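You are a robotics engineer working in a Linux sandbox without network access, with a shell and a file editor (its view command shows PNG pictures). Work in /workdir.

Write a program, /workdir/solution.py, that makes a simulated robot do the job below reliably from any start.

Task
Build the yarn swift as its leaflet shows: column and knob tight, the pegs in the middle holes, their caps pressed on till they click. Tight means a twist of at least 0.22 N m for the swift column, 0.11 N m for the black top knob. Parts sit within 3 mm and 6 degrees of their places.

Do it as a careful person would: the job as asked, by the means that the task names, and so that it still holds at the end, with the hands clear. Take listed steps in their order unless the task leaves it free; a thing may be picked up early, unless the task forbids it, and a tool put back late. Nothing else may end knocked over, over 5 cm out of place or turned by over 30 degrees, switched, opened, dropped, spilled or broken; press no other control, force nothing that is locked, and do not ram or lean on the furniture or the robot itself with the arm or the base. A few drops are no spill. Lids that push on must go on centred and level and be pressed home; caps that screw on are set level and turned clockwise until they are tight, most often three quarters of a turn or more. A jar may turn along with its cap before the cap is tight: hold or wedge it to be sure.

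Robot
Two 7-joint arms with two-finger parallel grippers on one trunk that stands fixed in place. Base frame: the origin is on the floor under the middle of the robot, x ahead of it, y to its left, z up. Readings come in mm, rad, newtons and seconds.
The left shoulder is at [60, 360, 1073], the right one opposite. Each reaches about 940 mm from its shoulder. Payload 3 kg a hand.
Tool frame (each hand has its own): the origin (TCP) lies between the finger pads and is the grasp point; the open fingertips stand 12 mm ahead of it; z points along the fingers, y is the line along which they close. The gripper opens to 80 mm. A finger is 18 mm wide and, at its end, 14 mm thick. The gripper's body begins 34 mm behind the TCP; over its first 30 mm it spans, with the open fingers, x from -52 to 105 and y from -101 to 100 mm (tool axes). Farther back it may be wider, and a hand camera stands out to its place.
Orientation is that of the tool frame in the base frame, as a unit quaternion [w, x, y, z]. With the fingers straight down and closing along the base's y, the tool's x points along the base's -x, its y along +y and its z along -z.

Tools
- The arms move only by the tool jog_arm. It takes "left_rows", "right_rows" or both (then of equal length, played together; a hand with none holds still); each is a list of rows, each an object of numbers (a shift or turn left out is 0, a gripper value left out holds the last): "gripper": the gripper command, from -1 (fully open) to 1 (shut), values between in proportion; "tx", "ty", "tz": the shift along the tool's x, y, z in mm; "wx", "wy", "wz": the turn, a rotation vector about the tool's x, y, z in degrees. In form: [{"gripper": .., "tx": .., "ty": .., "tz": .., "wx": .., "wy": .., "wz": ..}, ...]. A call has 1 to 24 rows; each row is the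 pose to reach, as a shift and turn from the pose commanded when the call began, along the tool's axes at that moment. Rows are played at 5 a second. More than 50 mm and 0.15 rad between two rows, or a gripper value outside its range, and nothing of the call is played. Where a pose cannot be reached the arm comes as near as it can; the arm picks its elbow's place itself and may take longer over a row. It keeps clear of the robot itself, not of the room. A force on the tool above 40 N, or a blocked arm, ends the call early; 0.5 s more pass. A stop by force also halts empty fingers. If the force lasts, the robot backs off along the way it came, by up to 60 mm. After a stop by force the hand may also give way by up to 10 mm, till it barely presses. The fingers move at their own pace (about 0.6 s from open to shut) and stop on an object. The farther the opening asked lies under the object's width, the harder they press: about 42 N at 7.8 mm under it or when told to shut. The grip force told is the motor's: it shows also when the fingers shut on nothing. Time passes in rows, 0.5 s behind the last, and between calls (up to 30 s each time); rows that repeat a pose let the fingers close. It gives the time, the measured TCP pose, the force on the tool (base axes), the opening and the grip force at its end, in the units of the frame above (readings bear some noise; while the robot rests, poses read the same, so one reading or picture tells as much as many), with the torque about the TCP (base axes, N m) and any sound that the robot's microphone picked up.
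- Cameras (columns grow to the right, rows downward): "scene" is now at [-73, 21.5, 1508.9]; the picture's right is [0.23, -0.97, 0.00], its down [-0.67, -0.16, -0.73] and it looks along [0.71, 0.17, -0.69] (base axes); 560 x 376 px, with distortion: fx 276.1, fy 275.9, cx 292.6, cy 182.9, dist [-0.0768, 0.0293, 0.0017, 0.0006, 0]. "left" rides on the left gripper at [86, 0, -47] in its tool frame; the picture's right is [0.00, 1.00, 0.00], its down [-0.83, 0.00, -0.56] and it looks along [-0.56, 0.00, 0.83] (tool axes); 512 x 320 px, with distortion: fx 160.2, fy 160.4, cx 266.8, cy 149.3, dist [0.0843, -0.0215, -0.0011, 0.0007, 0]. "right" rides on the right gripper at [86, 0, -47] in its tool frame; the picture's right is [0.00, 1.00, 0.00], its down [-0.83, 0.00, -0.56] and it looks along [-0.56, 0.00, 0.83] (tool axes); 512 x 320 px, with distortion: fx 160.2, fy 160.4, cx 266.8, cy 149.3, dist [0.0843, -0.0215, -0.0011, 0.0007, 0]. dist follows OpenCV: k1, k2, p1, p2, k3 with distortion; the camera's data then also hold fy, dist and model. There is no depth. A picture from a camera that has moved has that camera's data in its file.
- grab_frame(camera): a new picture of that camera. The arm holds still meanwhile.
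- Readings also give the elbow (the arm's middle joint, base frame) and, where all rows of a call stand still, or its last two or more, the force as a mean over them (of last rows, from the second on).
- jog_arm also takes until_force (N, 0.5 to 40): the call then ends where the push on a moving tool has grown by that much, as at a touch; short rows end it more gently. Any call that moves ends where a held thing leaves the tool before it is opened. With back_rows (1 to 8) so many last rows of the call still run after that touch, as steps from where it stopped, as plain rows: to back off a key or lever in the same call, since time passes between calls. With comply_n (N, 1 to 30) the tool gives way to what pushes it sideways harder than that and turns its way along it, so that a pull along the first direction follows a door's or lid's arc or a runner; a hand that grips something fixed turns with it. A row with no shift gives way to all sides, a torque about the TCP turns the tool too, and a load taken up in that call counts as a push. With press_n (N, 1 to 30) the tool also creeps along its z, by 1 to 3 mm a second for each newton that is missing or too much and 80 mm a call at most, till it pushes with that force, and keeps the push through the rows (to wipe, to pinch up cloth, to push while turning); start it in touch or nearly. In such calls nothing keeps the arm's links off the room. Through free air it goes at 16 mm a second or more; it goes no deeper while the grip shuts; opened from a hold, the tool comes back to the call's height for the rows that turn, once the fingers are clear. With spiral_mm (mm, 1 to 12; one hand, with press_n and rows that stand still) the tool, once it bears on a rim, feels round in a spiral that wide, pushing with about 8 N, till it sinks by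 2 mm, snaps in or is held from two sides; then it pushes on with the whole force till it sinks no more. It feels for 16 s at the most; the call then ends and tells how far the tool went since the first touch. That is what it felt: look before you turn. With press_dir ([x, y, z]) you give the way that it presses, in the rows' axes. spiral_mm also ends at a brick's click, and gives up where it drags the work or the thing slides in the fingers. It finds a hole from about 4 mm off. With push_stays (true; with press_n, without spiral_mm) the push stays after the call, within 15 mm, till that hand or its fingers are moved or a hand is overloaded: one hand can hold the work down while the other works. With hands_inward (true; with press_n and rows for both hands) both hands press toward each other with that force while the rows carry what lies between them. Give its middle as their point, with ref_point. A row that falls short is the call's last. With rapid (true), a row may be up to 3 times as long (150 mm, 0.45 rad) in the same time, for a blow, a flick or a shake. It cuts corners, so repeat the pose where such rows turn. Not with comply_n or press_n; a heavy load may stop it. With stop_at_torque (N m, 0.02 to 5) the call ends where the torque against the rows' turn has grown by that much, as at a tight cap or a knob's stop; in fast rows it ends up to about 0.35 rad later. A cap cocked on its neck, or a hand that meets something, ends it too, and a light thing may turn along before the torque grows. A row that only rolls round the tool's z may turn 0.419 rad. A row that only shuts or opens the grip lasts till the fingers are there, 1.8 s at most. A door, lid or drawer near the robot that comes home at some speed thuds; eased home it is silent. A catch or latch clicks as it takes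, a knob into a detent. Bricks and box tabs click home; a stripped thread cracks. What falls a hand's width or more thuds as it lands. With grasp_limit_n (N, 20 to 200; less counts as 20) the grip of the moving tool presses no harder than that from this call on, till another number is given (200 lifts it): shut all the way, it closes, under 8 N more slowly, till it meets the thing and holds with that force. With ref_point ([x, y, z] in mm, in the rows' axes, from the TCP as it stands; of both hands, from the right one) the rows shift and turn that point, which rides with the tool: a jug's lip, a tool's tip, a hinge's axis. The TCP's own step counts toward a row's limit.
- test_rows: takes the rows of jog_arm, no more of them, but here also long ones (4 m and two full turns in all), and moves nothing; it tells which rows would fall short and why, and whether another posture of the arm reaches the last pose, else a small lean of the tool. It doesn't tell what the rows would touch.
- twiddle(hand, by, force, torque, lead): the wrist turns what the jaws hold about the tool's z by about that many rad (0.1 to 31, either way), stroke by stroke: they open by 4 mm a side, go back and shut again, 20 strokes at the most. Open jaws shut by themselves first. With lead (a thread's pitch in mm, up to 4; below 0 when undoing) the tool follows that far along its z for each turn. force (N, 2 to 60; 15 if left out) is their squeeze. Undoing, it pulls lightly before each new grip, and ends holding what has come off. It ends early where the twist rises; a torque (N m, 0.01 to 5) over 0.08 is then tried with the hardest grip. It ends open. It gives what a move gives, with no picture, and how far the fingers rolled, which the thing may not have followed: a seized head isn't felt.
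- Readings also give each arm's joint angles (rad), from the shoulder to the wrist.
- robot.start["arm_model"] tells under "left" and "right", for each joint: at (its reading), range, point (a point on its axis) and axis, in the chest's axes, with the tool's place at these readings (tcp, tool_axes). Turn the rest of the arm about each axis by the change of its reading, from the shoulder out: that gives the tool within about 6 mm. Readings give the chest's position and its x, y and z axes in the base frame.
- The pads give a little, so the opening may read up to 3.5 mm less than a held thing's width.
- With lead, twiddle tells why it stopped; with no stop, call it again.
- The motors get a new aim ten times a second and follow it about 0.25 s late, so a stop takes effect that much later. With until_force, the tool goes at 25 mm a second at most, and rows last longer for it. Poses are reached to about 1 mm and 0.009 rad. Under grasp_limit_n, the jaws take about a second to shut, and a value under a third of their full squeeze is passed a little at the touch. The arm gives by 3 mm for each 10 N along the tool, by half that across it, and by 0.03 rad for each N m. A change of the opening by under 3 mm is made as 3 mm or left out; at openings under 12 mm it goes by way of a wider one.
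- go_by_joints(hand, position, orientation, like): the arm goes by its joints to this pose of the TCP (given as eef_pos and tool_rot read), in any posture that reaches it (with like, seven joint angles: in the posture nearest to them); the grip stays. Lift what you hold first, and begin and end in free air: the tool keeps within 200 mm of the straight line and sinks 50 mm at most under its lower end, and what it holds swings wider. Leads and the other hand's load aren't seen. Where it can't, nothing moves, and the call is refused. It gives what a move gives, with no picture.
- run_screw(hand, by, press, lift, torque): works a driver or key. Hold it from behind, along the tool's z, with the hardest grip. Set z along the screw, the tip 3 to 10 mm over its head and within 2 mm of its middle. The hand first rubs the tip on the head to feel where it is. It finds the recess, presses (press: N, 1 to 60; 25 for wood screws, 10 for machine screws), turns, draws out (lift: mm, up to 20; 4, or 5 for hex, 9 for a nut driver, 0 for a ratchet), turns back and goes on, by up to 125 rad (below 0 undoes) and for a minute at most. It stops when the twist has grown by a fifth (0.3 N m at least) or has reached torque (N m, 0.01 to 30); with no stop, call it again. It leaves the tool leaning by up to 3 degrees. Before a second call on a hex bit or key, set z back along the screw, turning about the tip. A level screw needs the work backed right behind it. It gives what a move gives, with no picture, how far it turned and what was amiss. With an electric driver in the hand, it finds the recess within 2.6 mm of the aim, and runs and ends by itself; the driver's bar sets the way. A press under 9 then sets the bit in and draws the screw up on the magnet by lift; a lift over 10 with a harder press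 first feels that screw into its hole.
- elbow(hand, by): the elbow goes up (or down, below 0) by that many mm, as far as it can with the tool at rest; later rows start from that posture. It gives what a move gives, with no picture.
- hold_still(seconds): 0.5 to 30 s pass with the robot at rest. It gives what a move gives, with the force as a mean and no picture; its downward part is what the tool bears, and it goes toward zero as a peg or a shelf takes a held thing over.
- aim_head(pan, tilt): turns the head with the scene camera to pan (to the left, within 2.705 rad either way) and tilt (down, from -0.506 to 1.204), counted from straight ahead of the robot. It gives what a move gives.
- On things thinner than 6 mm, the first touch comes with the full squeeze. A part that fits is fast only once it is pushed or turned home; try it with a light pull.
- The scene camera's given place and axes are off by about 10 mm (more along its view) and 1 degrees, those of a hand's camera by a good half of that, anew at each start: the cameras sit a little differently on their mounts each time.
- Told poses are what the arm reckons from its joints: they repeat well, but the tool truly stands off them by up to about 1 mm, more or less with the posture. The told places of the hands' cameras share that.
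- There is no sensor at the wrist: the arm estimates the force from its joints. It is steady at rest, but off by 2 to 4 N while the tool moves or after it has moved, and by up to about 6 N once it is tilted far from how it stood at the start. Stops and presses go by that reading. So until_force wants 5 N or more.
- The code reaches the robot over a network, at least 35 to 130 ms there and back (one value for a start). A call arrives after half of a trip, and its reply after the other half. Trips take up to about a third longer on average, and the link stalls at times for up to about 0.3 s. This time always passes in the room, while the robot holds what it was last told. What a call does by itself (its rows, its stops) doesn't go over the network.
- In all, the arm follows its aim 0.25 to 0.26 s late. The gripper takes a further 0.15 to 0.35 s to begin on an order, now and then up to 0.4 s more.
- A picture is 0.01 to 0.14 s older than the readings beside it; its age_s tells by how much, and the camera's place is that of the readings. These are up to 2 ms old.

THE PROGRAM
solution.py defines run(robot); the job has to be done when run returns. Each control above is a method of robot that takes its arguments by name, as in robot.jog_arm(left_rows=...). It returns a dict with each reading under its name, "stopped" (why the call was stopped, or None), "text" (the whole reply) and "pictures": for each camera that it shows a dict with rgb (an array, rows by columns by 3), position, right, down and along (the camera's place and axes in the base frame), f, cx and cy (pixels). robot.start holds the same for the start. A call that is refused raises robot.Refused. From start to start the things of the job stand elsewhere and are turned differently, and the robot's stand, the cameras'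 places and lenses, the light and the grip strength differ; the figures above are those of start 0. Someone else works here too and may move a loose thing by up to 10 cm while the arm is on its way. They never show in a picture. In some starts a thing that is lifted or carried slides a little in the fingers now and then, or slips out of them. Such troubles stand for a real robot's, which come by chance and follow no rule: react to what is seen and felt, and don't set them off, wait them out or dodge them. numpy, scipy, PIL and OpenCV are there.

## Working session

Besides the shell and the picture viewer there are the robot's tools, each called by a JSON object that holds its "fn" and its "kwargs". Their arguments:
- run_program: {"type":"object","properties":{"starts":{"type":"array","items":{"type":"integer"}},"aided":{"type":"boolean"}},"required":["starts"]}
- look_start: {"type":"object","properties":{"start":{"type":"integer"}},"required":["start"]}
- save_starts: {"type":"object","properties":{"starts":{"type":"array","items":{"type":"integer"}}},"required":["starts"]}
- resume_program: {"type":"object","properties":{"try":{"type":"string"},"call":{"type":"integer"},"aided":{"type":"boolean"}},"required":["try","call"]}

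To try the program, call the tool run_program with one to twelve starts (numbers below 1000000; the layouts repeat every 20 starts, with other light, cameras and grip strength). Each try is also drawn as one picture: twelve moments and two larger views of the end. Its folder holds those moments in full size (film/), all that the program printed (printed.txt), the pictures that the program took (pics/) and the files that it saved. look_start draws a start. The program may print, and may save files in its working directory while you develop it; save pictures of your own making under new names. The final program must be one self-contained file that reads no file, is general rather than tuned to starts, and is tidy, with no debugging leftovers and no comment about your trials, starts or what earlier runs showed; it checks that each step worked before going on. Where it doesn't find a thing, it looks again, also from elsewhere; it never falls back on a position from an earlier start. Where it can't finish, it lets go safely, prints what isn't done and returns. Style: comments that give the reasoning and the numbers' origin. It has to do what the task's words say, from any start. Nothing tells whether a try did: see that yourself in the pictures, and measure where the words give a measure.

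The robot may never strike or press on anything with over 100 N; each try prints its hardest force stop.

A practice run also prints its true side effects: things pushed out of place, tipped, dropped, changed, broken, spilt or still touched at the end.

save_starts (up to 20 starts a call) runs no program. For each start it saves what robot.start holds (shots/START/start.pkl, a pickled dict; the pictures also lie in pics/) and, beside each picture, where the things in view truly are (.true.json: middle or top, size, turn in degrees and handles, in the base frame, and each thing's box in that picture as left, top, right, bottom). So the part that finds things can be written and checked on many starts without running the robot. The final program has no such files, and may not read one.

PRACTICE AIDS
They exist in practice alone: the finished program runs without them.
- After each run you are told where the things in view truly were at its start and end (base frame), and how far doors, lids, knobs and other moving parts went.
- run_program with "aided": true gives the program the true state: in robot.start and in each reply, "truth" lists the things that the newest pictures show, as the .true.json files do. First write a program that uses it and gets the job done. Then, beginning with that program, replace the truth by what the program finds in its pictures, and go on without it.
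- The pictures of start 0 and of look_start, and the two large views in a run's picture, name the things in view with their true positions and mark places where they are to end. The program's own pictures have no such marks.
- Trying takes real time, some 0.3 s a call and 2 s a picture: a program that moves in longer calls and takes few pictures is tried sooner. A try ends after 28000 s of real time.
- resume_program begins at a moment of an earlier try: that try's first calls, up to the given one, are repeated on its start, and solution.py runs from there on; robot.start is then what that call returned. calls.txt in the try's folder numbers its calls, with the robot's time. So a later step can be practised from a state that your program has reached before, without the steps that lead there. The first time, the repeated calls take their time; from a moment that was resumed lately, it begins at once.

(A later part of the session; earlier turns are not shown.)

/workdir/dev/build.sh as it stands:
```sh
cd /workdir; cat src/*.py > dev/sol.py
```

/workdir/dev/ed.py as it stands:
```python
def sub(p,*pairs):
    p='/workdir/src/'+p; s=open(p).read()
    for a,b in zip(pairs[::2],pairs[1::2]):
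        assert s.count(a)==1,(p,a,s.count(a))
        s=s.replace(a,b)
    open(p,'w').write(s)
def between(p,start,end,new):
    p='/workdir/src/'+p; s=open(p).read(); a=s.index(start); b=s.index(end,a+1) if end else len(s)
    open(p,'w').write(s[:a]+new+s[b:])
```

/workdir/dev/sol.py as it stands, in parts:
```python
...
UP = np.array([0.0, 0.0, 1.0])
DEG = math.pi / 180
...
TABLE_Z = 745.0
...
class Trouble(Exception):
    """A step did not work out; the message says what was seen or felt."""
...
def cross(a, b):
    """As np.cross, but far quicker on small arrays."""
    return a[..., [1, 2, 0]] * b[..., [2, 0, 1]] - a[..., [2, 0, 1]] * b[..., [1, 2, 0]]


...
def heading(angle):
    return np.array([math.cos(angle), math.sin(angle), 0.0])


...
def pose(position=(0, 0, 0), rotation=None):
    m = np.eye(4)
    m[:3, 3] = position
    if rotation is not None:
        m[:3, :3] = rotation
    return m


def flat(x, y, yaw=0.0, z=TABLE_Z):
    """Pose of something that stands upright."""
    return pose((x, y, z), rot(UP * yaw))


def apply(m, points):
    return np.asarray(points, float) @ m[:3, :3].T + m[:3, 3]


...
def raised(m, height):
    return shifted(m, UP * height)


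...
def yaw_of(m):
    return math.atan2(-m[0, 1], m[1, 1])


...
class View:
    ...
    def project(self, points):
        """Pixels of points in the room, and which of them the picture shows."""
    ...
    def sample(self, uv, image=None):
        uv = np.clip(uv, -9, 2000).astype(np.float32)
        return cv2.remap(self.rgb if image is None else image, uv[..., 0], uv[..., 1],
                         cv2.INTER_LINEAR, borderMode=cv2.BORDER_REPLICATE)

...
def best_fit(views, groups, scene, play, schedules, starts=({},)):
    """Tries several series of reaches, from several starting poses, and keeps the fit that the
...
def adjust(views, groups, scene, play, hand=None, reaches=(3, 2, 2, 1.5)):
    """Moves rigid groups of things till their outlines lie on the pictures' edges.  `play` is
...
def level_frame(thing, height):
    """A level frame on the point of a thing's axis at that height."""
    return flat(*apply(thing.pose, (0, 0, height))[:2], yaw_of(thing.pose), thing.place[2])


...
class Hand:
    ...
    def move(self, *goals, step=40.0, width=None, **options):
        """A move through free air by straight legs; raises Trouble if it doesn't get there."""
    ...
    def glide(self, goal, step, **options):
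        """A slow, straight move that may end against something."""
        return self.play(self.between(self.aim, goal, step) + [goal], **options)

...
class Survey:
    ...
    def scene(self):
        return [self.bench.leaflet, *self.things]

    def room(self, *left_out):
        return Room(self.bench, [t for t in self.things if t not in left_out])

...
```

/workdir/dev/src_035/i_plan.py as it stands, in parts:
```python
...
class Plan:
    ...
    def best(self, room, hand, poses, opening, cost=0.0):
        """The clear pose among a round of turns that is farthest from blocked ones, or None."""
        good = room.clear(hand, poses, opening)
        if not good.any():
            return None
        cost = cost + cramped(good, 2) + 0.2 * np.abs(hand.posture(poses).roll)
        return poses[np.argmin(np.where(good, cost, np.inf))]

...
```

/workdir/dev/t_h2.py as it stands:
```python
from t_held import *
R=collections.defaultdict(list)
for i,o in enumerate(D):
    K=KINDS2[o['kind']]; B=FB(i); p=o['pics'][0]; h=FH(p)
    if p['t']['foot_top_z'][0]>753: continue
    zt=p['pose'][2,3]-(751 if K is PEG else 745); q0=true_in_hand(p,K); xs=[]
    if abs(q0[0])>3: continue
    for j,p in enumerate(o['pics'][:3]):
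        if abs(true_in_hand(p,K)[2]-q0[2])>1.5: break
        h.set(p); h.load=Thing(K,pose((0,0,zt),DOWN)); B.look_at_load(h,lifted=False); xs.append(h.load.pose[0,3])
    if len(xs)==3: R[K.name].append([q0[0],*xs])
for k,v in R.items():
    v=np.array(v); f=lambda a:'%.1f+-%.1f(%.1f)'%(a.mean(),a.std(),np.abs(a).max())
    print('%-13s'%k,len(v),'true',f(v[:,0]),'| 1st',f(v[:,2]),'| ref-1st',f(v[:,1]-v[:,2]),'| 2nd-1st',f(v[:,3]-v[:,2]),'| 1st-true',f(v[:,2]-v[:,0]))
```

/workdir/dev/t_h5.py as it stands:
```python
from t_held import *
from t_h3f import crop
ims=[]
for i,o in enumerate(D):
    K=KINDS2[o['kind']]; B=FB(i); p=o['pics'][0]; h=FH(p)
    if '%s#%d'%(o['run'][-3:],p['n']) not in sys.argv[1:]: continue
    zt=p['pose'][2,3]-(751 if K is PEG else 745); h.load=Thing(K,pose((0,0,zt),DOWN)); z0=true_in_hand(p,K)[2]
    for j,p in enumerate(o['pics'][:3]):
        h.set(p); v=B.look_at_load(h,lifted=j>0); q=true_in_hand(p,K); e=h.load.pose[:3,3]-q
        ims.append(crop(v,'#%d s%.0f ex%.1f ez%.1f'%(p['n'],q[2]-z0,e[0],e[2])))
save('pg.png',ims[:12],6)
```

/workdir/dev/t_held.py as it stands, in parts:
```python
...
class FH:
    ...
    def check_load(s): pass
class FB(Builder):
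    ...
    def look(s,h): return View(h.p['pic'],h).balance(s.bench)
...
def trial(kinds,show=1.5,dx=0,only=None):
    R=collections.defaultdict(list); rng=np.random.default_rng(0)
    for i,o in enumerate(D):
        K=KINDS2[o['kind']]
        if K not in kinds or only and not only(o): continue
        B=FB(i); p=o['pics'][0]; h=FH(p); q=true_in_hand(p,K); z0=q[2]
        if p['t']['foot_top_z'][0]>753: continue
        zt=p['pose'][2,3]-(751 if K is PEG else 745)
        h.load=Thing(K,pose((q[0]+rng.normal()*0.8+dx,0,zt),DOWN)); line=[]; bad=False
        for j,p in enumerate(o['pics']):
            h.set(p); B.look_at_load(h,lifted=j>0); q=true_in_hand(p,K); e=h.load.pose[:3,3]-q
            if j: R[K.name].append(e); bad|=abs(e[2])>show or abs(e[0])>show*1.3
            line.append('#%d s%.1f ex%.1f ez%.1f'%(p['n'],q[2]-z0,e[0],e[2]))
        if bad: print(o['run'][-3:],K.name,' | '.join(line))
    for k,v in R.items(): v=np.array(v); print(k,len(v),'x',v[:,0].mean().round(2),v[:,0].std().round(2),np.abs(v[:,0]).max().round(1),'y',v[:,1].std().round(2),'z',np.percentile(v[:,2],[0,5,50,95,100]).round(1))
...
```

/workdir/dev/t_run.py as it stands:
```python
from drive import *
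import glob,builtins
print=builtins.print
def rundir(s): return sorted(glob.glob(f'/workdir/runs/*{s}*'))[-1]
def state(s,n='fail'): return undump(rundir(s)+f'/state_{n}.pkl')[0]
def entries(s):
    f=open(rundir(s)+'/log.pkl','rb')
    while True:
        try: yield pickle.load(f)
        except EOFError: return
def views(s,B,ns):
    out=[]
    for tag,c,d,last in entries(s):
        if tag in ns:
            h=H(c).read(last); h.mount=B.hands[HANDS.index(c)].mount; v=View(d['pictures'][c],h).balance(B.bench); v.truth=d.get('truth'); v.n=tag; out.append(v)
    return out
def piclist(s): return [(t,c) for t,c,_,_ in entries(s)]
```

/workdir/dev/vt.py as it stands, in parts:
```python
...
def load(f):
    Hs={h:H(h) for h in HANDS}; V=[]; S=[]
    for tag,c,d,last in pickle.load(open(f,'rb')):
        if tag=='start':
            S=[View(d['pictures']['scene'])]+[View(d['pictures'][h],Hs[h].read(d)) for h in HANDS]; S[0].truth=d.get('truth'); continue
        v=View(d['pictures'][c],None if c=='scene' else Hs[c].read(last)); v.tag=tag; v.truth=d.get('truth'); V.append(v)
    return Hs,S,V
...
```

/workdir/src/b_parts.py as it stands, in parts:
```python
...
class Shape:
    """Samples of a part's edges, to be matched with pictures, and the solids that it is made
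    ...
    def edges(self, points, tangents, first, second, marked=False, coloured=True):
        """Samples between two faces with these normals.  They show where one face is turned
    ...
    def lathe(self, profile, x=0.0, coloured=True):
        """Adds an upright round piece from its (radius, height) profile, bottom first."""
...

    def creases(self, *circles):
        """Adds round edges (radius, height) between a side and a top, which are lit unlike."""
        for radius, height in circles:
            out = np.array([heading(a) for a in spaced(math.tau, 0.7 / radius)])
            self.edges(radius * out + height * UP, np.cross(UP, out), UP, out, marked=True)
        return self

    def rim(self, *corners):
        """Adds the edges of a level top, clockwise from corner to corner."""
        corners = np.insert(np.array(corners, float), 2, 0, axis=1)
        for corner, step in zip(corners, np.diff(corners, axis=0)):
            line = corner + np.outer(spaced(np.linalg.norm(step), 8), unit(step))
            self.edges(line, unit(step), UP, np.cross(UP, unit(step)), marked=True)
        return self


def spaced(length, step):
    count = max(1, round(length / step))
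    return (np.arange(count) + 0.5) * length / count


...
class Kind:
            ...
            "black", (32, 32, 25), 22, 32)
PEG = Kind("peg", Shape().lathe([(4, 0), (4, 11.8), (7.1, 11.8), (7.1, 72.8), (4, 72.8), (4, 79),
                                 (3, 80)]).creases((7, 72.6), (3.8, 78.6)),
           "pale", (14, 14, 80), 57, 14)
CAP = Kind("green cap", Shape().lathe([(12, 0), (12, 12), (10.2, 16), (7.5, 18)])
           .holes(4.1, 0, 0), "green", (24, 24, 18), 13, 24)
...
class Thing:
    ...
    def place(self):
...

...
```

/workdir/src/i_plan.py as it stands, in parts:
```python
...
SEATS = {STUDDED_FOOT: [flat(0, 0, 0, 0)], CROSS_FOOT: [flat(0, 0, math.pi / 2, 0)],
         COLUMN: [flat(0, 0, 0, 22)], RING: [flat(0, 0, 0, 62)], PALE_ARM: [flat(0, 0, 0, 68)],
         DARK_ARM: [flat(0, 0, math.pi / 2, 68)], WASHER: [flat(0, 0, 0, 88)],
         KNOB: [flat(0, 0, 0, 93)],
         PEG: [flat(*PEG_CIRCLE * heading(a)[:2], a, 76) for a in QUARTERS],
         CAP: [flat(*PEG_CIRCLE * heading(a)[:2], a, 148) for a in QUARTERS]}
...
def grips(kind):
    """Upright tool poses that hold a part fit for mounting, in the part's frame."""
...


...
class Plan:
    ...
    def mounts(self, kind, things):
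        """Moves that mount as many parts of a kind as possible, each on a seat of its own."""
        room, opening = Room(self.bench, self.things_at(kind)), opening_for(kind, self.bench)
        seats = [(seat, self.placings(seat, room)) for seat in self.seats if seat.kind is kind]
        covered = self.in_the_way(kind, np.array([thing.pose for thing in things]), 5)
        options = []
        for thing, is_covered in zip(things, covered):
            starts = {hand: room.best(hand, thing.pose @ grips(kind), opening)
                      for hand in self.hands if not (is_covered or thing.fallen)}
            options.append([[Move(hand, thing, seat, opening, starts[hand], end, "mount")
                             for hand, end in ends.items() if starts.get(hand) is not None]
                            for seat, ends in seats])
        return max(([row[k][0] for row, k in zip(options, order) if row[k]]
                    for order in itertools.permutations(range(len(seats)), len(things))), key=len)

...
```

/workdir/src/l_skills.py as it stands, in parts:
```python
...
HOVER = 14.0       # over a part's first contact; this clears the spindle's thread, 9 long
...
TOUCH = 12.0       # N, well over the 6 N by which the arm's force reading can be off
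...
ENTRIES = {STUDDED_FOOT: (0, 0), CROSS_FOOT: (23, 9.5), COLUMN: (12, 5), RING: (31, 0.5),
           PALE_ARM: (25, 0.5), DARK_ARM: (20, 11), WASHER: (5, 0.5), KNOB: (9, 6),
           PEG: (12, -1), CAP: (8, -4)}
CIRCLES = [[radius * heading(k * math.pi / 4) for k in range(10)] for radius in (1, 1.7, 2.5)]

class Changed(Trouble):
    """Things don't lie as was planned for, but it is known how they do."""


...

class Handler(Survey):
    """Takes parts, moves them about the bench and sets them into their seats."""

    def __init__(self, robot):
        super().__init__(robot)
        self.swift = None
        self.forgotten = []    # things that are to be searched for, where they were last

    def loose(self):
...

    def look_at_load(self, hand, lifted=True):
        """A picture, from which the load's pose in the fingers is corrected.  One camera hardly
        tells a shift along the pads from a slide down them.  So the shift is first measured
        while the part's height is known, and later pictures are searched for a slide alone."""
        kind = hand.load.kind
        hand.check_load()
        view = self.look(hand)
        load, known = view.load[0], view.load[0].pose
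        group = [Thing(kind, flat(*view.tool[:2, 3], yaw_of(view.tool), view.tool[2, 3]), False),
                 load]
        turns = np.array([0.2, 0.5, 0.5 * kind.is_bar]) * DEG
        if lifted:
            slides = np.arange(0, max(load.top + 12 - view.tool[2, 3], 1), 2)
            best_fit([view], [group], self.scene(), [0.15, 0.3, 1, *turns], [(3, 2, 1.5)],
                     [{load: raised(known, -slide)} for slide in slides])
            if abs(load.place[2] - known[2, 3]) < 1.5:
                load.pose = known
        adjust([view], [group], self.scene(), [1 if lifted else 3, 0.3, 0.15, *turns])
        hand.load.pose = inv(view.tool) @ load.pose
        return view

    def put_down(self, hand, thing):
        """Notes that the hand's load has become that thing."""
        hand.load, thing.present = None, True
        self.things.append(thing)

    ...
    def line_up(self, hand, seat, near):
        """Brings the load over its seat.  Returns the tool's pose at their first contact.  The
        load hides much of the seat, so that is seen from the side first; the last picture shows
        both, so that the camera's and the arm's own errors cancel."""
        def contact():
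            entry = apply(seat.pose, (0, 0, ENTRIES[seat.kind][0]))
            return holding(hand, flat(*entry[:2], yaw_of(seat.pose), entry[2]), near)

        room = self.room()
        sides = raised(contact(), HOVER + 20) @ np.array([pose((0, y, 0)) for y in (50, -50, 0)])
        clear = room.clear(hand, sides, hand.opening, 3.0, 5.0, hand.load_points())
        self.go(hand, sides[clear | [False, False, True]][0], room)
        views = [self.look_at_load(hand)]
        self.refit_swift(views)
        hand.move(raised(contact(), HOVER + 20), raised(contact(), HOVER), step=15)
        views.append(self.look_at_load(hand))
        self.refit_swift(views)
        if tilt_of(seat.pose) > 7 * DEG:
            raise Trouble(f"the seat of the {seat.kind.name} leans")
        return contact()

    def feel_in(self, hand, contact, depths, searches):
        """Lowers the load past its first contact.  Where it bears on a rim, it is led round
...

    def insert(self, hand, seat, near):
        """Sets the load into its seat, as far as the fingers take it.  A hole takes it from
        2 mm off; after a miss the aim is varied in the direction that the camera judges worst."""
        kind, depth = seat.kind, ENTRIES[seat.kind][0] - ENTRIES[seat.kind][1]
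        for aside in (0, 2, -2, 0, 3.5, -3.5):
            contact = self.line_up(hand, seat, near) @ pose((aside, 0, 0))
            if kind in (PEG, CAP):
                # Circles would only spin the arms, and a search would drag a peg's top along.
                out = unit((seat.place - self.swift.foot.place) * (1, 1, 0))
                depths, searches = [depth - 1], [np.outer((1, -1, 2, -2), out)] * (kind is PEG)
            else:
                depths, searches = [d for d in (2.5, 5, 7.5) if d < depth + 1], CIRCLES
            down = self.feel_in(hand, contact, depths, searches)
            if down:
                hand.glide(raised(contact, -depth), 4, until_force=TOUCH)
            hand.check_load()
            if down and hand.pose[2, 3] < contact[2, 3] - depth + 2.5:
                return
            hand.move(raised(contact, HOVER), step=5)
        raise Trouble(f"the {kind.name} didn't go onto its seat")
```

```bash
cd /workdir/runs; for d in 038_start175 038_start176 038_start174; do awk '/mount peg/{p=1} /mount green/{p=0} p' $d/out.txt | grep -E "mount|glide|aim|feel_in|TROUB" | cut -c1-110 | head -42; done
```

```text
#626 t=960 r mount peg t1 189,115>104,399
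   aim error (tool xy) [-0.3 0.7] tilts 1 0 seat tilt 0.4
     glide z 137.4 lag 3.5 F[2.3 1.2 7.3] op 13.3 
   feel_in False searches 1
   aim error (tool xy) [0.3 1.1] tilts 2 0 seat tilt 0.9
     glide z 137.5 lag 4.2 F[2.3 1.0 7.2] op 13.3 
   feel_in False searches 1
   aim error (tool xy) [0.1 0.9] tilts 2 0 seat tilt 0.2
     glide z 134.4 lag 0.4 F[1.9 1.2 0.0] op 13.3 
   feel_in True searches 0
     glide z 133.5 lag 0.5 F[2.0 1.4 0.6] op 13.3 
#664 t=1018 l mount peg t0 145,113>255,350
   aim error (tool xy) [1.4 -1.8] tilts 0 0 seat tilt 0.2
     glide z 135.1 lag 0.6 F[-4.5 -1.6 1.7] op 13.3 
   feel_in True searches 0
     glide z 134.5 lag 1.0 F[-3.2 -0.2 2.8] op 13.3 
#687 t=1058 l mount peg t0 104,113>53,240
   aim error (tool xy) [0.6 -0.7] tilts 1 0 seat tilt 1.7
     glide z 137.1 lag 2.2 F[-0.8 -1.0 2.9] op 13.3 
   feel_in False searches 1
   aim error (tool xy) [1.1 -0.5] tilts 2 0 seat tilt 1.5
     glide z 137.4 lag 2.1 F[-0.2 -0.6 0.8] op 13.3 
   feel_in False searches 1
   aim error (tool xy) [0.9 -0.1] tilts 2 0 seat tilt 1.6
     glide z 135.0 lag -0.0 F[-1.6 0.4 -0.6] op 13.3 
   feel_in True searches 0
     glide z 134.0 lag -0.0 F[-1.4 0.5 -0.1] op 13.3 
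#727 t=1126 l mount peg t2 63,113>210,195
   aim error (tool xy) [-0.0 -0.3] tilts 1 0 seat tilt 1.4
     glide z 133.0 lag 0.4 F[-2.9 -1.3 0.1] op 13.3 
   feel_in True searches 0
     glide z 132.1 lag 0.5 F[-2.1 -1.3 0.9] op 13.3 
#555 t=879 r mount peg t1 205,114>86,405
   aim error (tool xy) [-1.3 0.5] tilts 1 0 seat tilt 1.3
     glide z 132.7 lag 0.5 F[-1.3 -0.3 0.3] op 13.3 
   feel_in True searches 0
     glide z 131.4 lag 0.2 F[-1.6 0.5 0.8] op 13.3 
#575 t=909 r mount peg t1 162,113>35,245
   aim error (tool xy) [1.5 0.7] tilts 0 0 seat tilt 0.3
     glide z 133.3 lag -0.4 F[-0.9 -0.8 1.1] op 13.3 
   feel_in True searches 0
     glide z 132.3 lag -0.4 F[-0.8 -0.5 1.0] op 13.3 
#595 t=938 l mount peg t0 121,112>237,356
   aim error (tool xy) [-0.1 -0.2] tilts 0 0 seat tilt 0.3
     glide z 135.3 lag 0.4 F[-0.9 -0.8 3.4] op 13.3 
   feel_in True searches 0
     glide z 134.2 lag 0.3 F[0.1 -1.2 3.0] op 13.3 
#619 t=977 l mount peg t1 81,110>194,199
   aim error (tool xy) [1.3 0.8] tilts 1 0 seat tilt 0.3
     glide z 132.8 lag 0.2 F[0.4 -2.0 1.3] op 13.3 
   feel_in True searches 0
     glide z 131.9 lag 0.3 F[0.1 -1.8 1.1] op 13.3 
#502 t=767 l mount peg t0 193,118>252,392
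   aim error (tool xy) [2.3 -1.1] tilts 1 0 seat tilt 0.1
     glide z 137.8 lag 1.2 F[-1.7 -0.6 4.0] op 13.3 
   feel_in True searches 0
     glide z 137.4 lag 1.8 F[-1.7 -0.8 5.3] op 13.3 
#523 t=798 l mount peg t0 151,118>83,359
   aim error (tool xy) [-0.2 0.8] tilts 1 0 seat tilt 0.3
     glide z 132.4 lag -0.3 F[-1.4 -2.0 1.7] op 13.3 
   feel_in True searches 0
     glide z 131.4 lag -0.3 F[-1.3 -2.6 1.4] op 13.3 
#543 t=828 l mount peg t0 109,118>126,201
   aim error (tool xy) [0.8 -1.3] tilts 0 0 seat tilt 0.2
     glide z 132.7 lag 0.0 F[-0.4 -2.6 0.3] op 13.3 
   feel_in True searches 0
     glide z 131.6 lag -0.1 F[-1.0 -2.6 0.3] op 13.3 
#565 t=862 l mount peg t4 69,122>282,243
   aim error (tool xy) [0.0 -1.4] tilts 1 0 seat tilt 0.5
     glide z 132.9 lag 0.2 F[0.4 -3.0 0.0] op 13.3 
   feel_in True searches 0
     glide z 132.2 lag 0.5 F[0.5 -3.1 0.5] op 13.3 
```

```bash
cd /workdir/runs; for k in "mount peg" "mount green"; do echo $k; for d in 035_* 038_*; do awk -v k="$k" '/^#.* t=/{p=index($0,k)>0} p&&/aim error/{a=$0; sub(/.*xy\) /,"",a); sub(/ seat tilt.*/,"",a); sub(/tilts/,"t",a)} p&&/feel_in/{print $2,$4,a}' $d/out.txt; done > /tmp/f.txt; cut -d' ' -f1,2 /tmp/f.txt | sort | uniq -c; grep -v "^True 0" /tmp/f.txt | tr '\n' ';' | cut -c1-1500; echo; done
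```

```text
mount peg
      9 False 1
     57 True 0
      1 True 1
False 1 [-2.2 0.2] t 0 0 elbow [13.5 70.2 -12.0];False 1 [-2.6 0.4] t 0 0 elbow [9.3 48.5 -5.6];False 1 [-0.3 0.7] t 1 0;False 1 [0.3 1.1] t 2 0;False 1 [0.6 -0.7] t 1 0;False 1 [1.1 -0.5] t 2 0;False 1 [3.4 0.6] t 0 0;False 1 [3.6 -0.1] t 0 0;False 1 [2.5 0.1] t 1 0;True 1 [2.8 1.1] t 1 0;

mount green
      3 False 0
     41 True 0
False 0 [2.1 -0.4] t 0 0;False 0 [2.0 -0.6] t 0 0;False 0 [2.5 0.7] t 0 0;
```

```bash
cd /workdir/dev; python3 - <<'E'
from ed import *
between('b_parts.py','PEG = Kind(','CAP = Kind(','''PEG = Kind("peg", Shape().lathe([(4, 0), (4, 11.8), (7.1, 11.8), (7.1, 72.8), (4, 72.8), (4, 80)])
           .crease(7, 72.6), "pale", (14, 14, 80), 57, 14)
''')
between('b_parts.py','    def creases(','    def rim(','''    def crease(self, radius, height):
        """Adds the edge between a round piece's side and its top, which are lit unlike."""
        out = np.array([heading(a) for a in spaced(math.tau, 1 / radius)])
        self.edges(radius * out + height * UP, np.cross(UP, out), UP, out, marked=True)
        return self

''')
sub('l_skills.py','''class Handler(Survey):''','''def peg_slide(view, peg):
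    """How far a held peg has slid down.  Its lower end hardly shows against the pale arm, but its
    side is plain up to the shoulder, 72.7 high: there the log brightness changes by 0.28 or more
    within a millimetre, and by under 0.14 on the way up."""
    eye = apply(inv(peg.pose), view.camera[:3, 3])
    arc = [7 * heading(math.atan2(eye[1], eye[0]) + a) for a in np.linspace(-0.6, 0.6, 13)]
    heights = np.arange(view.tool[2, 3] - 20 - peg.place[2], 110, 0.25)
    uv, _ = view.project(apply(peg.pose, heights[:, None, None] * UP + arc))
    light = np.log(view.sample(uv) + 10).mean(-1)
    change = np.abs(np.median(light[4:] - light[:-4], axis=1))
    first = np.argmax(change > 0.2)
    return (72.7 - heights[first + 2 + change[first:first + 8].argmax()]) * (change.max() > 0.2)


class Handler(Survey):''')
between('l_skills.py','''        turns = np.array([0.2, 0.5, 0.5 * kind''','''        adjust([view], [group], self.scene(), [1 if''','''        turns = np.array([0.2, 1.5 if kind is PEG else 0.5, 0.5 * kind.is_bar]) * DEG
        if lifted and kind is PEG:
            load.pose = raised(known, -peg_slide(view, load))
        elif lifted:
            slid = max(view.tool[2, 3] - load.place[2] - kind.grip_height, 0)
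            slides = np.arange(-slid, load.top + 12 - view.tool[2, 3], 2)
            best_fit([view], [group], self.scene(), [0.15, 0.3, 1, *turns], [(3, 2, 1.5)],
                     [{}] + [{load: raised(known, -slide)} for slide in slides])
        if abs(load.place[2] - known[2, 3]) < 1.5:
            load.pose = known
''')
sub('i_plan.py','''            starts = {hand: room.best(hand, thing.pose @ grips(kind), opening)
                      for hand in self.hands if not (is_covered or thing.fallen)}''',
'''            poses = level_frame(thing, kind.grip_height) @ grips(kind)
            starts = {hand: room.best(hand, poses, opening)
                      for hand in self.hands if not (is_covered or thing.fallen)}''')
between('l_skills.py','    def insert(self',None,'''    def insert(self, hand, seat, near):
        """Sets the load into its seat, as far as the fingers take it.  A hole takes it from
        2 mm off; after a miss the aim is varied, first the way that the camera judges worst."""
        kind = seat.kind
        for aside in ASIDES:
            contact = self.line_up(hand, seat, near) @ pose(aside)
            # However the arms are rocked, the end is reckoned from the level swift.
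            depth = (ENTRIES[kind][0] - ENTRIES[kind][1]
                     + seat.place[2] - TABLE_Z - SEATS[kind][0][2, 3])
            if kind in (PEG, CAP):
                down = self.feel_in(hand, contact, [depth - 1], [])    # circles would spin the arms
            else:
                down = self.feel_in(hand, contact, np.arange(2.5, min(depth + 1, 8), 2.5), CIRCLES)
            if down:
                hand.glide(raised(contact, -depth), 4, until_force=TOUCH)
            hand.check_load()
            if down and hand.pose[2, 3] < contact[2, 3] - depth + 2.5:
                return
            hand.move(raised(contact, HOVER), step=5)
        raise Trouble(f"the {kind.name} didn't go onto its seat")
''')
sub('l_skills.py','''

class Changed(''','''ASIDES = [(x, y, 0) for x, y in ((0, 0), (1.8, 0), (-1.8, 0), (0, 1.3), (0, -1.3), (3.5, 0),
                                 (-3.5, 0))]


class Changed(''')
E
./build.sh; sed -n 12,20p ../src/l_skills.py; OMP_NUM_THREADS=1 python3 t_held.py;  OMP_NUM_THREADS=1 python3 t_h5.py '178#666' '171#523' '171#564' '175#633'
```

```text
           PALE_ARM: (25, 0.5), DARK_ARM: (20, 11), WASHER: (5, 0.5), KNOB: (9, 6),
           PEG: (12, -1), CAP: (8, -4)}
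CIRCLES = [[radius * heading(k * math.pi / 4) for k in range(10)] for radius in (1, 1.7, 2.5)]
ASIDES = [(x, y, 0) for x, y in ((0, 0), (1.8, 0), (-1.8, 0), (0, 1.3), (0, -1.3), (3.5, 0),
                                 (-3.5, 0))]


class Changed(Trouble):
    """Things don't lie as was planned for, but it is known how they do."""
176 studded foot #127 s0.0 ex1.1 ez-0.1 | #131 s0.2 ex3.1 ez-0.4
162 pale arm #516 s0.0 ex-0.9 ez-0.0 | #520 s1.9 ex-0.2 ez-2.1 | #522 s2.3 ex-0.4 ez-2.6
171 peg #564 s0.0 ex-0.8 ez0.1 | #568 s19.3 ex0.1 ez-0.1 | #570 s19.7 ex4.3 ez-0.5
177 pale arm #386 s0.0 ex0.2 ez-0.1 | #390 s2.0 ex0.1 ez-2.3 | #392 s0.6 ex0.4 ez-1.1
dark arm 22 x 0.14 0.7 1.6 y 0.41 z [-2.  -1.9 -0.8 -0.2  0.2]
brass washer 35 x -0.23 0.61 1.3 y 0.38 z [-0.8 -0.6 -0.   0.6  0.7]
cross foot 45 x 0.42 0.62 1.9 y 0.53 z [-1.8 -1.5 -0.6  0.2  0.3]
studded foot 22 x -0.46 0.98 3.1 y 0.5 z [-1.3 -1.2 -0.7 -0.1  0. ]
column 40 x 0.15 0.54 1.2 y 0.68 z [-1.2 -1.  -0.2  0.4  0.5]
green cap 88 x -0.62 0.62 1.9 y 0.47 z [-1.3 -0.5  0.4  1.   2. ]
white ring 22 x 0.1 0.42 1.0 y 0.45 z [-0.7 -0.7 -0.1  0.6  0.7]
pale arm 24 x 0.18 0.61 1.5 y 0.39 z [-2.6 -2.3 -1.2  0.1  0.7]
black knob 26 x 0.17 0.64 1.5 y 0.44 z [-1.1 -1.  -0.3  0.5  0.7]
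peg 92 x 0.06 0.8 4.3 y 0.63 z [-0.8 -0.6 -0.   0.5  0.9]
```

View /workdir/view/pg.png

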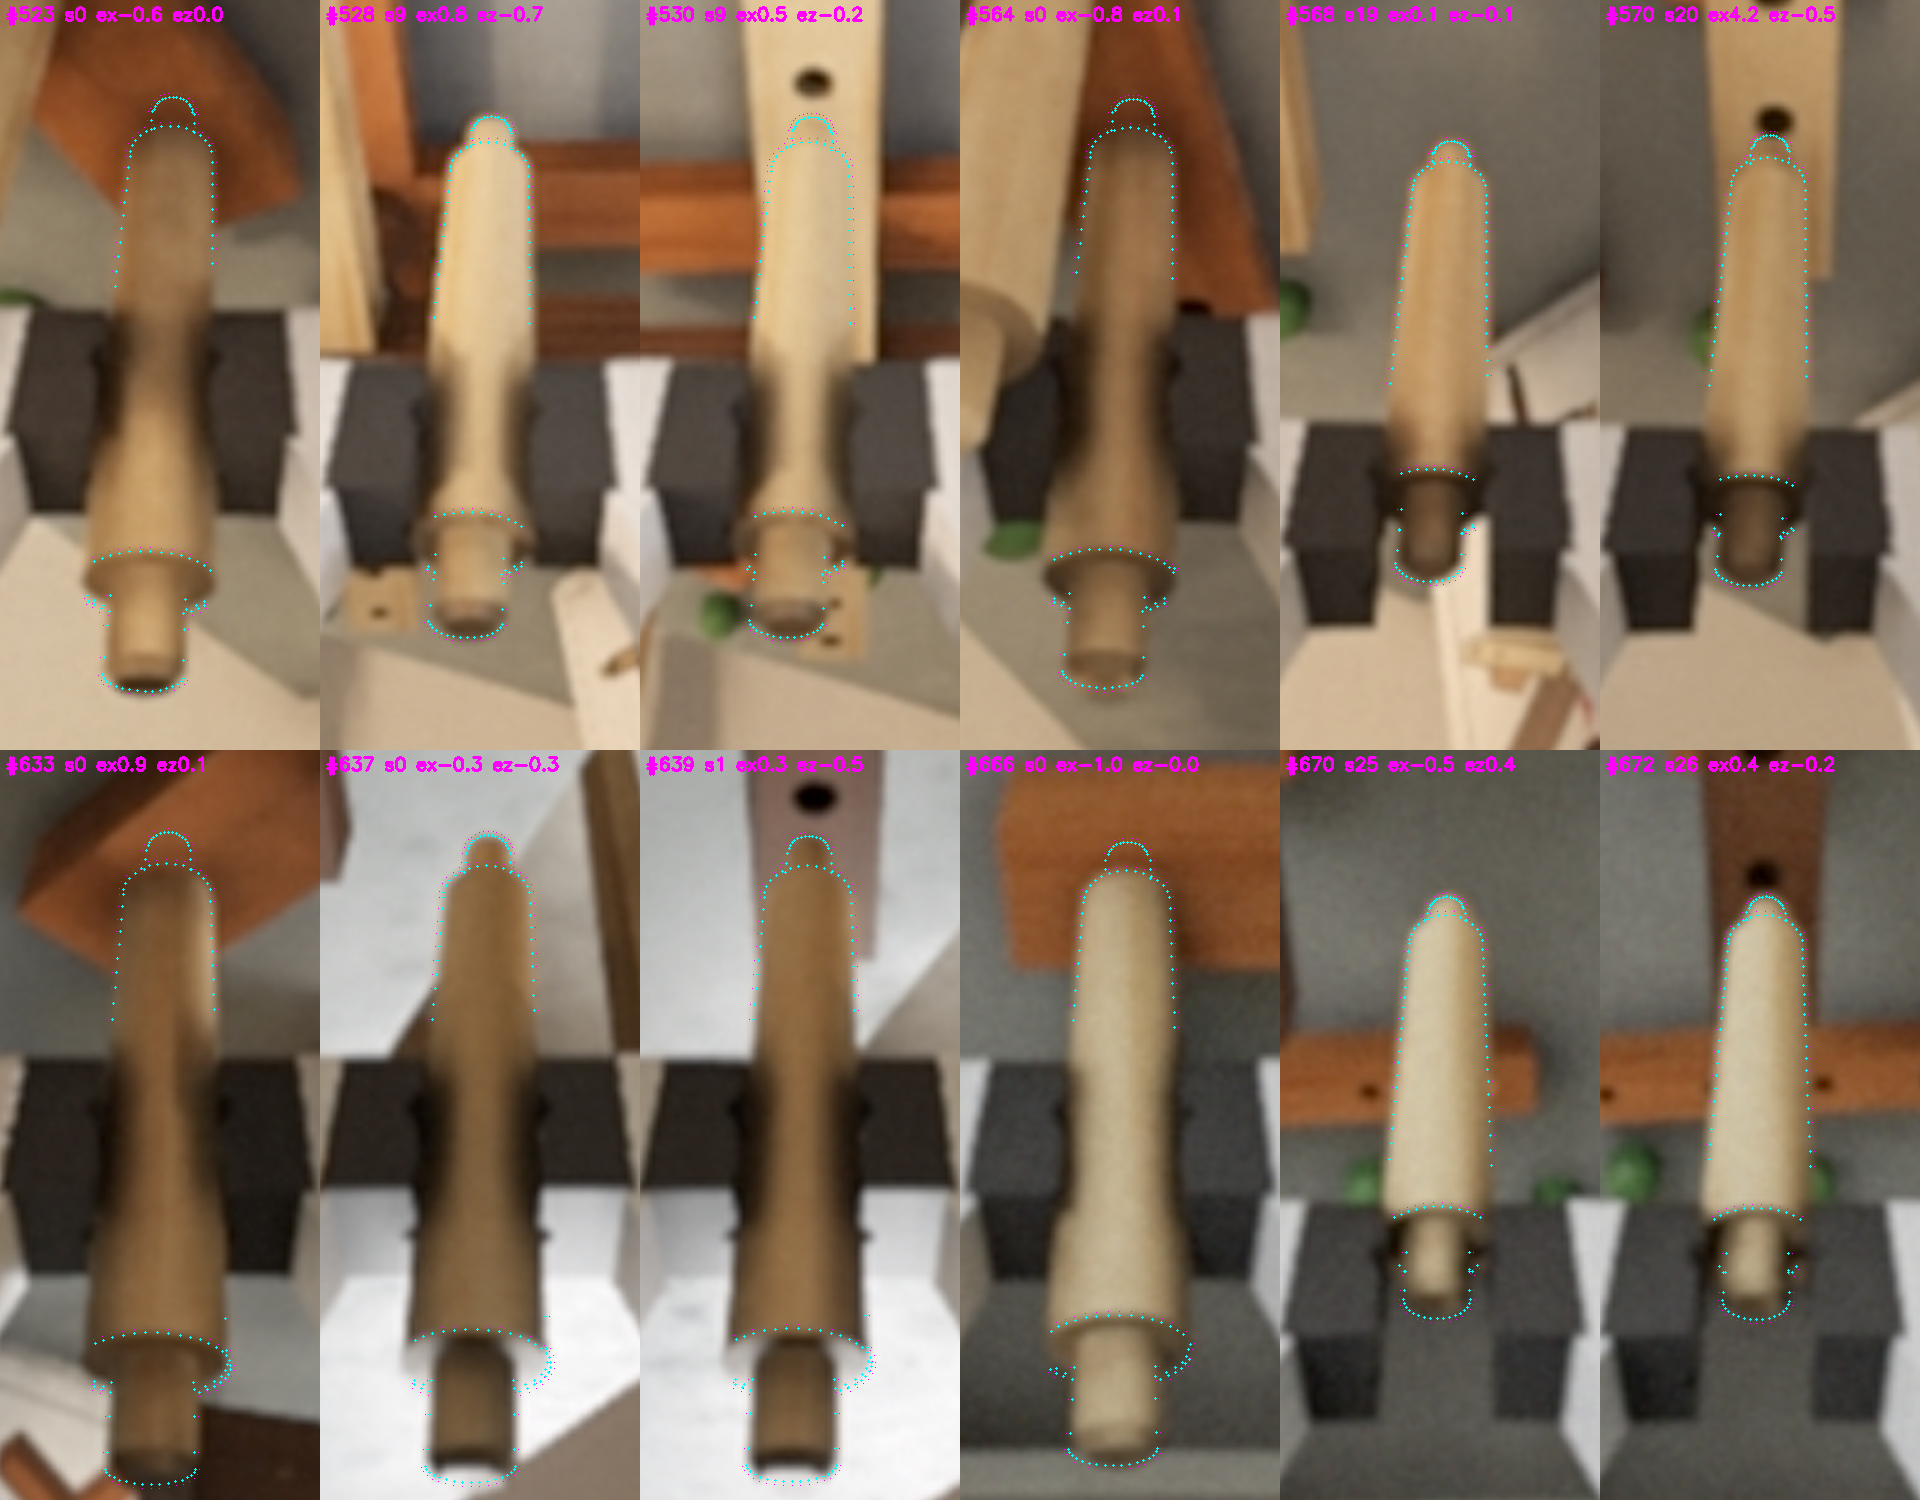

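```bash
cd /workdir/dev; python3 - <<'E'
from ed import *
between('l_skills.py','    def look_at_load(self','    def put_down(','''    def look_at_load(self, hand, lifted=True, shifts=True):
        """A picture, from which the load's pose in the fingers is corrected.  One camera hardly
        tells a shift along the pads from a slide down them.  So the shift is first measured
        while the part's height is known, and later pictures are searched for a slide first."""
        kind = hand.load.kind
        hand.check_load()
        view = self.look(hand)
        load, known = view.load[0], view.load[0].pose
        group = [Thing(kind, flat(*view.tool[:2, 3], yaw_of(view.tool), view.tool[2, 3]), False),
                 load]
        turns = np.array([0.2, 1.5 if kind is PEG else 0.5, 0.5 * kind.is_bar]) * DEG
        if lifted and kind is PEG:
            load.pose = raised(known, -peg_slide(view, load))
        elif lifted:
            slid = max(view.tool[2, 3] - load.place[2] - kind.grip_height, 0)
            slides = np.arange(-slid, load.top + 12 - view.tool[2, 3], 2)
            best_fit([view], [group], self.scene(), [0.15, 0.3, 1, *turns], [(3, 2, 1.5)],
                     [{}] + [{load: raised(known, -slide)} for slide in slides])
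        if abs(load.place[2] - known[2, 3]) < 1.5:
            load.pose = known
        if shifts:
            adjust([view], [group], self.scene(), [1 if lifted else 3, 0.3, 0.15, *turns])
        hand.load.pose = inv(view.tool) @ load.pose
        return view

''')
sub('l_skills.py','''        views.append(self.look_at_load(hand))
''','''        views.append(self.look_at_load(hand, shifts=False))    # the seat's edges would mislead
''')
sub('b_parts.py','[(12, 0), (12, 12), (10.2, 16), (7.5, 18)]','[(11.4, 0), (12, 3), (12, 12), (10.2, 16), (7.9, 18)]')
E
./build.sh; sed -i 's/lifted=j>0)/lifted=j>0,shifts=j==0 or j%2==1)/' t_held.py; OMP_NUM_THREADS=1 python3 t_held.py; OMP_NUM_THREADS=1 python3 t_h2.py | grep -E "cap|peg|knob"
```

```text
176 studded foot #127 s0.0 ex1.1 ez-0.1 | #131 s0.2 ex3.1 ez-0.4
162 pale arm #516 s0.0 ex-0.9 ez-0.0 | #520 s1.9 ex-0.2 ez-2.1 | #522 s2.3 ex-0.5 ez-2.5
177 pale arm #386 s0.0 ex0.2 ez-0.1 | #390 s2.0 ex0.1 ez-2.3 | #392 s0.6 ex0.2 ez-0.9
dark arm 22 x 0.13 0.69 1.5 y 0.41 z [-2.  -1.9 -0.8 -0.2  0.2]
brass washer 35 x -0.23 0.6 1.3 y 0.36 z [-0.8 -0.6 -0.   0.6  0.7]
cross foot 45 x 0.39 0.63 1.9 y 0.52 z [-1.8 -1.5 -0.6  0.3  0.3]
studded foot 22 x -0.46 0.98 3.1 y 0.5 z [-1.3 -1.2 -0.7 -0.1  0. ]
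column 40 x 0.17 0.55 1.3 y 0.67 z [-1.2 -1.  -0.2  0.4  0.5]
green cap 88 x 0.03 0.62 1.4 y 0.51 z [-1.4 -0.5  0.3  0.9  2. ]
white ring 22 x 0.08 0.43 1.0 y 0.45 z [-0.7 -0.7 -0.   0.6  0.7]
pale arm 24 x 0.17 0.6 1.5 y 0.38 z [-2.5 -2.3 -1.1  0.2  0.7]
black knob 26 x 0.15 0.64 1.5 y 0.43 z [-1.1 -1.  -0.3  0.5  0.7]
peg 92 x 0.04 0.71 2.0 y 0.63 z [-0.9 -0.7 -0.   0.5  0.8]
black knob    10 true -0.6+-0.4(1.3) | 1st -0.5+-0.4(1.2) | ref-1st 0.1+-0.2(0.3) | 2nd-1st 0.1+-0.1(0.3) | 1st-true 0.1+-0.6(1.2)
peg           36 true -0.0+-1.0(2.7) | 1st -0.3+-0.8(2.0) | ref-1st 0.2+-1.1(4.4) | 2nd-1st 0.1+-0.7(3.2) | 1st-true -0.3+-0.5(1.3)
green cap     33 true -0.8+-0.7(2.3) | 1st -0.8+-0.6(2.1) | ref-1st 0.0+-0.5(1.6) | 2nd-1st 0.0+-0.2(0.6) | 1st-true 0.1+-0.6(1.5)
```

```bash
cd /workdir/dev; python3 - <<'E'
from ed import *
between('b_parts.py','PEG = Kind(','CAP = Kind(','''PEG = Kind("peg", Shape().lathe([(4, 0), (4, 11.8), (7.1, 11.8), (7.1, 72.7), (4, 72.7), (4, 80)]),
           "pale", (14, 14, 80), 57, 14)
''')
between('b_parts.py','    def crease(','    def rim(','')
E
./build.sh; OMP_NUM_THREADS=1 python3 t_held.py skein; cd ../runs; for s in 171 174 177 178; do echo == $s; awk '/TROUBLE/{p=1} p' 038_start$s/out.txt | grep -E "TROUB|seek|stock|^#" | cut -c1-230 | head -12; done
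```

```text
peg 92 x -0.02 0.74 2.0 y 0.62 z [-1.4 -0.8 -0.   0.5  0.7]
== 171
#610 TROUBLE Trouble('the seat of the green cap leans') @ ['make', 'mount', 'insert', 'line_up']
   #644 seek peg -> ('peg d[178.5 -64.0 -69.1] t90/0', '[375.3 520.3 6.9]', 'fallen', False, '0.56*0.82/108')
   #644 stock; missing [] | tilted: [('skein peg', [682.0, 307.0, 7.0], 90)]
#644 TROUBLE Trouble('no hand can get the peg to its seat') @ ['next_move']
   #662 stock; missing [] | tilted: [('skein peg', [682.0, 307.0, 7.0], 90)]
#662 TROUBLE Trouble('no hand can get the peg to its seat') @ ['next_move']
   #677 stock; missing [] | tilted: [('skein peg', [682.0, 307.0, 7.0], 90)]
#677 TROUBLE Trouble('no hand can get the peg to its seat') @ ['next_move']
   #695 stock; missing [] | tilted: [('skein peg', [682.0, 307.0, 7.0], 90)]
#695 TROUBLE Trouble('no hand can get the peg to its seat') @ ['next_move']
   #710 stock; missing [] | tilted: [('skein peg', [682.0, 307.0, 7.0], 90)]
#710 TROUBLE Trouble('no hand can get the peg to its seat') @ ['next_move']
== 174
#627 TROUBLE Trouble('the seat of the green cap leans') @ ['make', 'mount', 'insert', 'line_up']
   #649 stock; missing [] | tilted: [('skein peg', [739.0, 193.0, 840.0], 90)]
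#649 t=996 l mount green cap t0 124,36>242,400
#664 TROUBLE Trouble('the seat of the green cap leans') @ ['make', 'mount', 'insert', 'line_up']
   #698 seek peg -> False
   #727 seek peg -> False
   #754 seek peg -> False
   #787 seek peg -> False
   #787 stock; missing ['peg'] | tilted: [('skein peg', [739.0, 193.0, 840.0], 90)]
#787 TROUBLE Trouble('the peg is nowhere to be seen') @ ['next_move']
   #817 seek peg -> False
   #847 seek peg -> ('peg d[-143.9 -211.8 -47.1] t90/0', '[-18.8 -9.2 28.9]', 'fallen', False, '0.41*0.75/29')
== 177
#57 TROUBLE Trouble("the brass washer doesn't show where it should be") @ ['make', 'carry', 'take', 'grasp', 'refit']
   #82 seek brass washer -> ('brass d[-0.2 0.5 0.0]', '[94.9 268.4 2.0]', '', False, '0.73*0.74/191')
   #82 stock; missing [] | tilted: []
#82 t=178 l carry brass washer t0 94,268>30,270
#100 t=208 r carry black knob t37 392,65>50,50
#120 t=246 l carry green cap t0 255,454>30,570
#138 t=274 r carry green cap t8 329,44>289,50
#156 t=298 l mount studded foot t0 192,373>180,360
#173 t=327 l carry column t0 270,249>270,410
#189 t=349 l drag cross foot t0 231,177>230,210
#200 t=369 l mount cross foot t0 230,210>178,359
#221 t=402 finish cross foot
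== 178
#375 TROUBLE Trouble('the left hand was stopped: stopped in row 5: the held thing left the tool; ') @ ['make', 'mount', 'insert', 'line_up', 'go', 'move']
   #401 seek dark arm -> ('dark  d[-0.4 0.2 0.0] y0.1', '[248.3 590.5 10.0]', '', False, '0.71*0.86/640')
   #401 stock; missing [] | tilted: []
#401 t=639 l drag dark arm t0 248,590>250,590
#413 t=667 l mount dark arm t0 249,589>136,364
#433 t=696 finish dark arm
#440 t=705 l mount brass washer t0 29,188>137,364
#461 t=732 l mount black knob t0 229,229>137,364
#481 t=768 finish black knob
#579 t=901 l mount peg t1 195,115>251,355
#599 t=934 l mount peg t1 151,113>139,479
#638 t=996 l mount peg t1 110,111>21,368
```

```bash
cd /workdir/runs; for d in 03[5-8]_*; do awk -v d=$d '/^#.* t=/{m=$0} /TROUBLE.*(left the tool|slipped out)/{print d, m; f=1; next} f&&/seek|stock/{print "    ",substr($0,1,200); if(/stock/)f=0}' $d/out.txt; done; echo; for d in 03[5-8]_*; do grep -cE "^#.* t=.*(mount|carry)" $d/out.txt; done | tr '\n' ' '
```

```text
035_start164 #272 t=419 l mount pale arm t0 70,369>212,381
035_start164 #323 t=501 l mount dark arm t0 111,569>212,382
035_start170 #71 t=150 l carry green cap t0 257,333>90,229
036_start168 #165 t=371 l mount studded foot t0 49,312>134,280
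        #202 seek studded foot -> ('studd d[1.1 -0.6 4.2] y0.2 t9/10', '[94.8 304.4 13.0]', 'fallen', False, '0.75*0.70/581')
        #202 stock; missing [] | tilted: [('studded swift foot', [628.0, 121.0, 763.0], 10)]
036_start174 #78 t=161 r carry green cap t10 328,66>49,450
        #120 seek green cap -> ('green d[-0.9 0.8 0.0]', '[371.5 113.3 9.0]', '', False, '0.66*0.93/142')
        #120 stock; missing [] | tilted: []
038_start178 #364 t=571 l mount dark arm t0 249,589>137,364
        #401 seek dark arm -> ('dark  d[-0.4 0.2 0.0] y0.1', '[248.3 590.5 10.0]', '', False, '0.71*0.86/640')
        #401 stock; missing [] | tilted: []

23 7 6 12 22 23 15 12 20 17 10 11 12 8 4 6 8 8 7 8 0 0 0 22 22 16 23 20 21 21 23 22 20 
```

```bash
cd /workdir/runs; awk '/^#7[0-9][0-9] TROUB/{p=1} p' 038_start178/out.txt | cut -c1-200 | head -50; echo; awk '/^#6[0-9][0-9] TROUB|^#7[0-9][0-9] TROUB/{p=1} p' 038_start177/out.txt | grep -E "TROUB|seek" | cut -c1-200 | head -5; grep END 038_*/out.txt
```

```text
#751 TROUBLE Trouble('the fingers met something at the green cap') @ ['make', 'mount', 'take', 'grasp']
Trouble: the fingers met something at the green cap.
   #779 seek peg -> ('peg d[-0.2 0.3 9.9] t90/90', '[108.2 46.7 6.9]', 'fallen', False, '0.79*0.93/482')
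   #779 stock; missing [] | tilted: []
#779 t=1227 r carry peg t10 103,6>190,50
   refit peg d[-0.5 -0.1 9.9] t90/90 0.78*0.88/91
   refit peg d[-0.5 -0.6 9.9] t90/90 0.66*0.80/144
   load peg d[0.1 -1.9 9.0] t90/89 in hand [-62.6 0.2 -3.5] 0.59*0.81/94
   load peg d[-0.4 0.1 1.6] t20/19 in hand [-62.5 0.2 -3.4] 0.65*0.90/102
     glide z 62.1 lag 0.2 F[-0.6 -0.9 -2.2] op 12.7 
   #824 seek peg -> ('peg d[0.1 -0.5 8.9] t90/90', '[167.5 49.9 6.9]', 'fallen', False, '0.81*0.96/466')
   #824 stock; missing [] | tilted: []
#824 TROUBLE Trouble('no hand can get the peg to its seat') @ ['next_move']
Trouble: no hand can get the peg to its seat.
   #841 stock; missing [] | tilted: []
#841 TROUBLE Trouble('no hand can get the peg to its seat') @ ['next_move']
Trouble: no hand can get the peg to its seat.
   #858 stock; missing [] | tilted: []
#858 TROUBLE Trouble('no hand can get the peg to its seat') @ ['next_move']
Trouble: no hand can get the peg to its seat.
   #873 stock; missing [] | tilted: []
#873 TROUBLE Trouble('no hand can get the peg to its seat') @ ['next_move']
Trouble: no hand can get the peg to its seat.
   #889 stock; missing [] | tilted: []
#889 TROUBLE Trouble('no hand can get the peg to its seat') @ ['next_move']
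Trouble: no hand can get the peg to its seat.
Not done: the peg isn't on; the green cap isn't on; the green cap isn't on.
END #892 t=1444 cpu 183 mem 234

#764 TROUBLE Trouble('the seat of the green cap leans') @ ['make', 'mount', 'insert', 'line_up']
   #799 seek peg -> ('peg d[0.5 -0.2 9.9] t90/90', '[243.6 254.6 6.9]', 'fallen', False, '0.69*0.81/505')
#799 TROUBLE Trouble('no hand can get the peg to its seat') @ ['next_move']
#817 TROUBLE Trouble('no hand can get the peg to its seat') @ ['next_move']
#832 TROUBLE Trouble('no hand can get the peg to its seat') @ ['next_move']
038_start162/out.txt:END #910 t=1413 cpu 447 mem 290
038_start168/out.txt:END #817 t=1308 cpu 261 mem 239
038_start171/out.txt:END #730 t=1105 cpu 175 mem 241
038_start172/out.txt:END #780 t=1207 cpu 302 mem 242
038_start174/out.txt:END #1156 t=2064 cpu 324 mem 367
038_start175/out.txt:END #877 t=1355 cpu 237 mem 240
038_start176/out.txt:END #773 t=1210 cpu 126 mem 239
038_start177/out.txt:END #867 t=1349 cpu 182 mem 238
038_start178/out.txt:END #892 t=1444 cpu 183 mem 234
038_start179/out.txt:END #764 t=1153 cpu 114 mem 241
```

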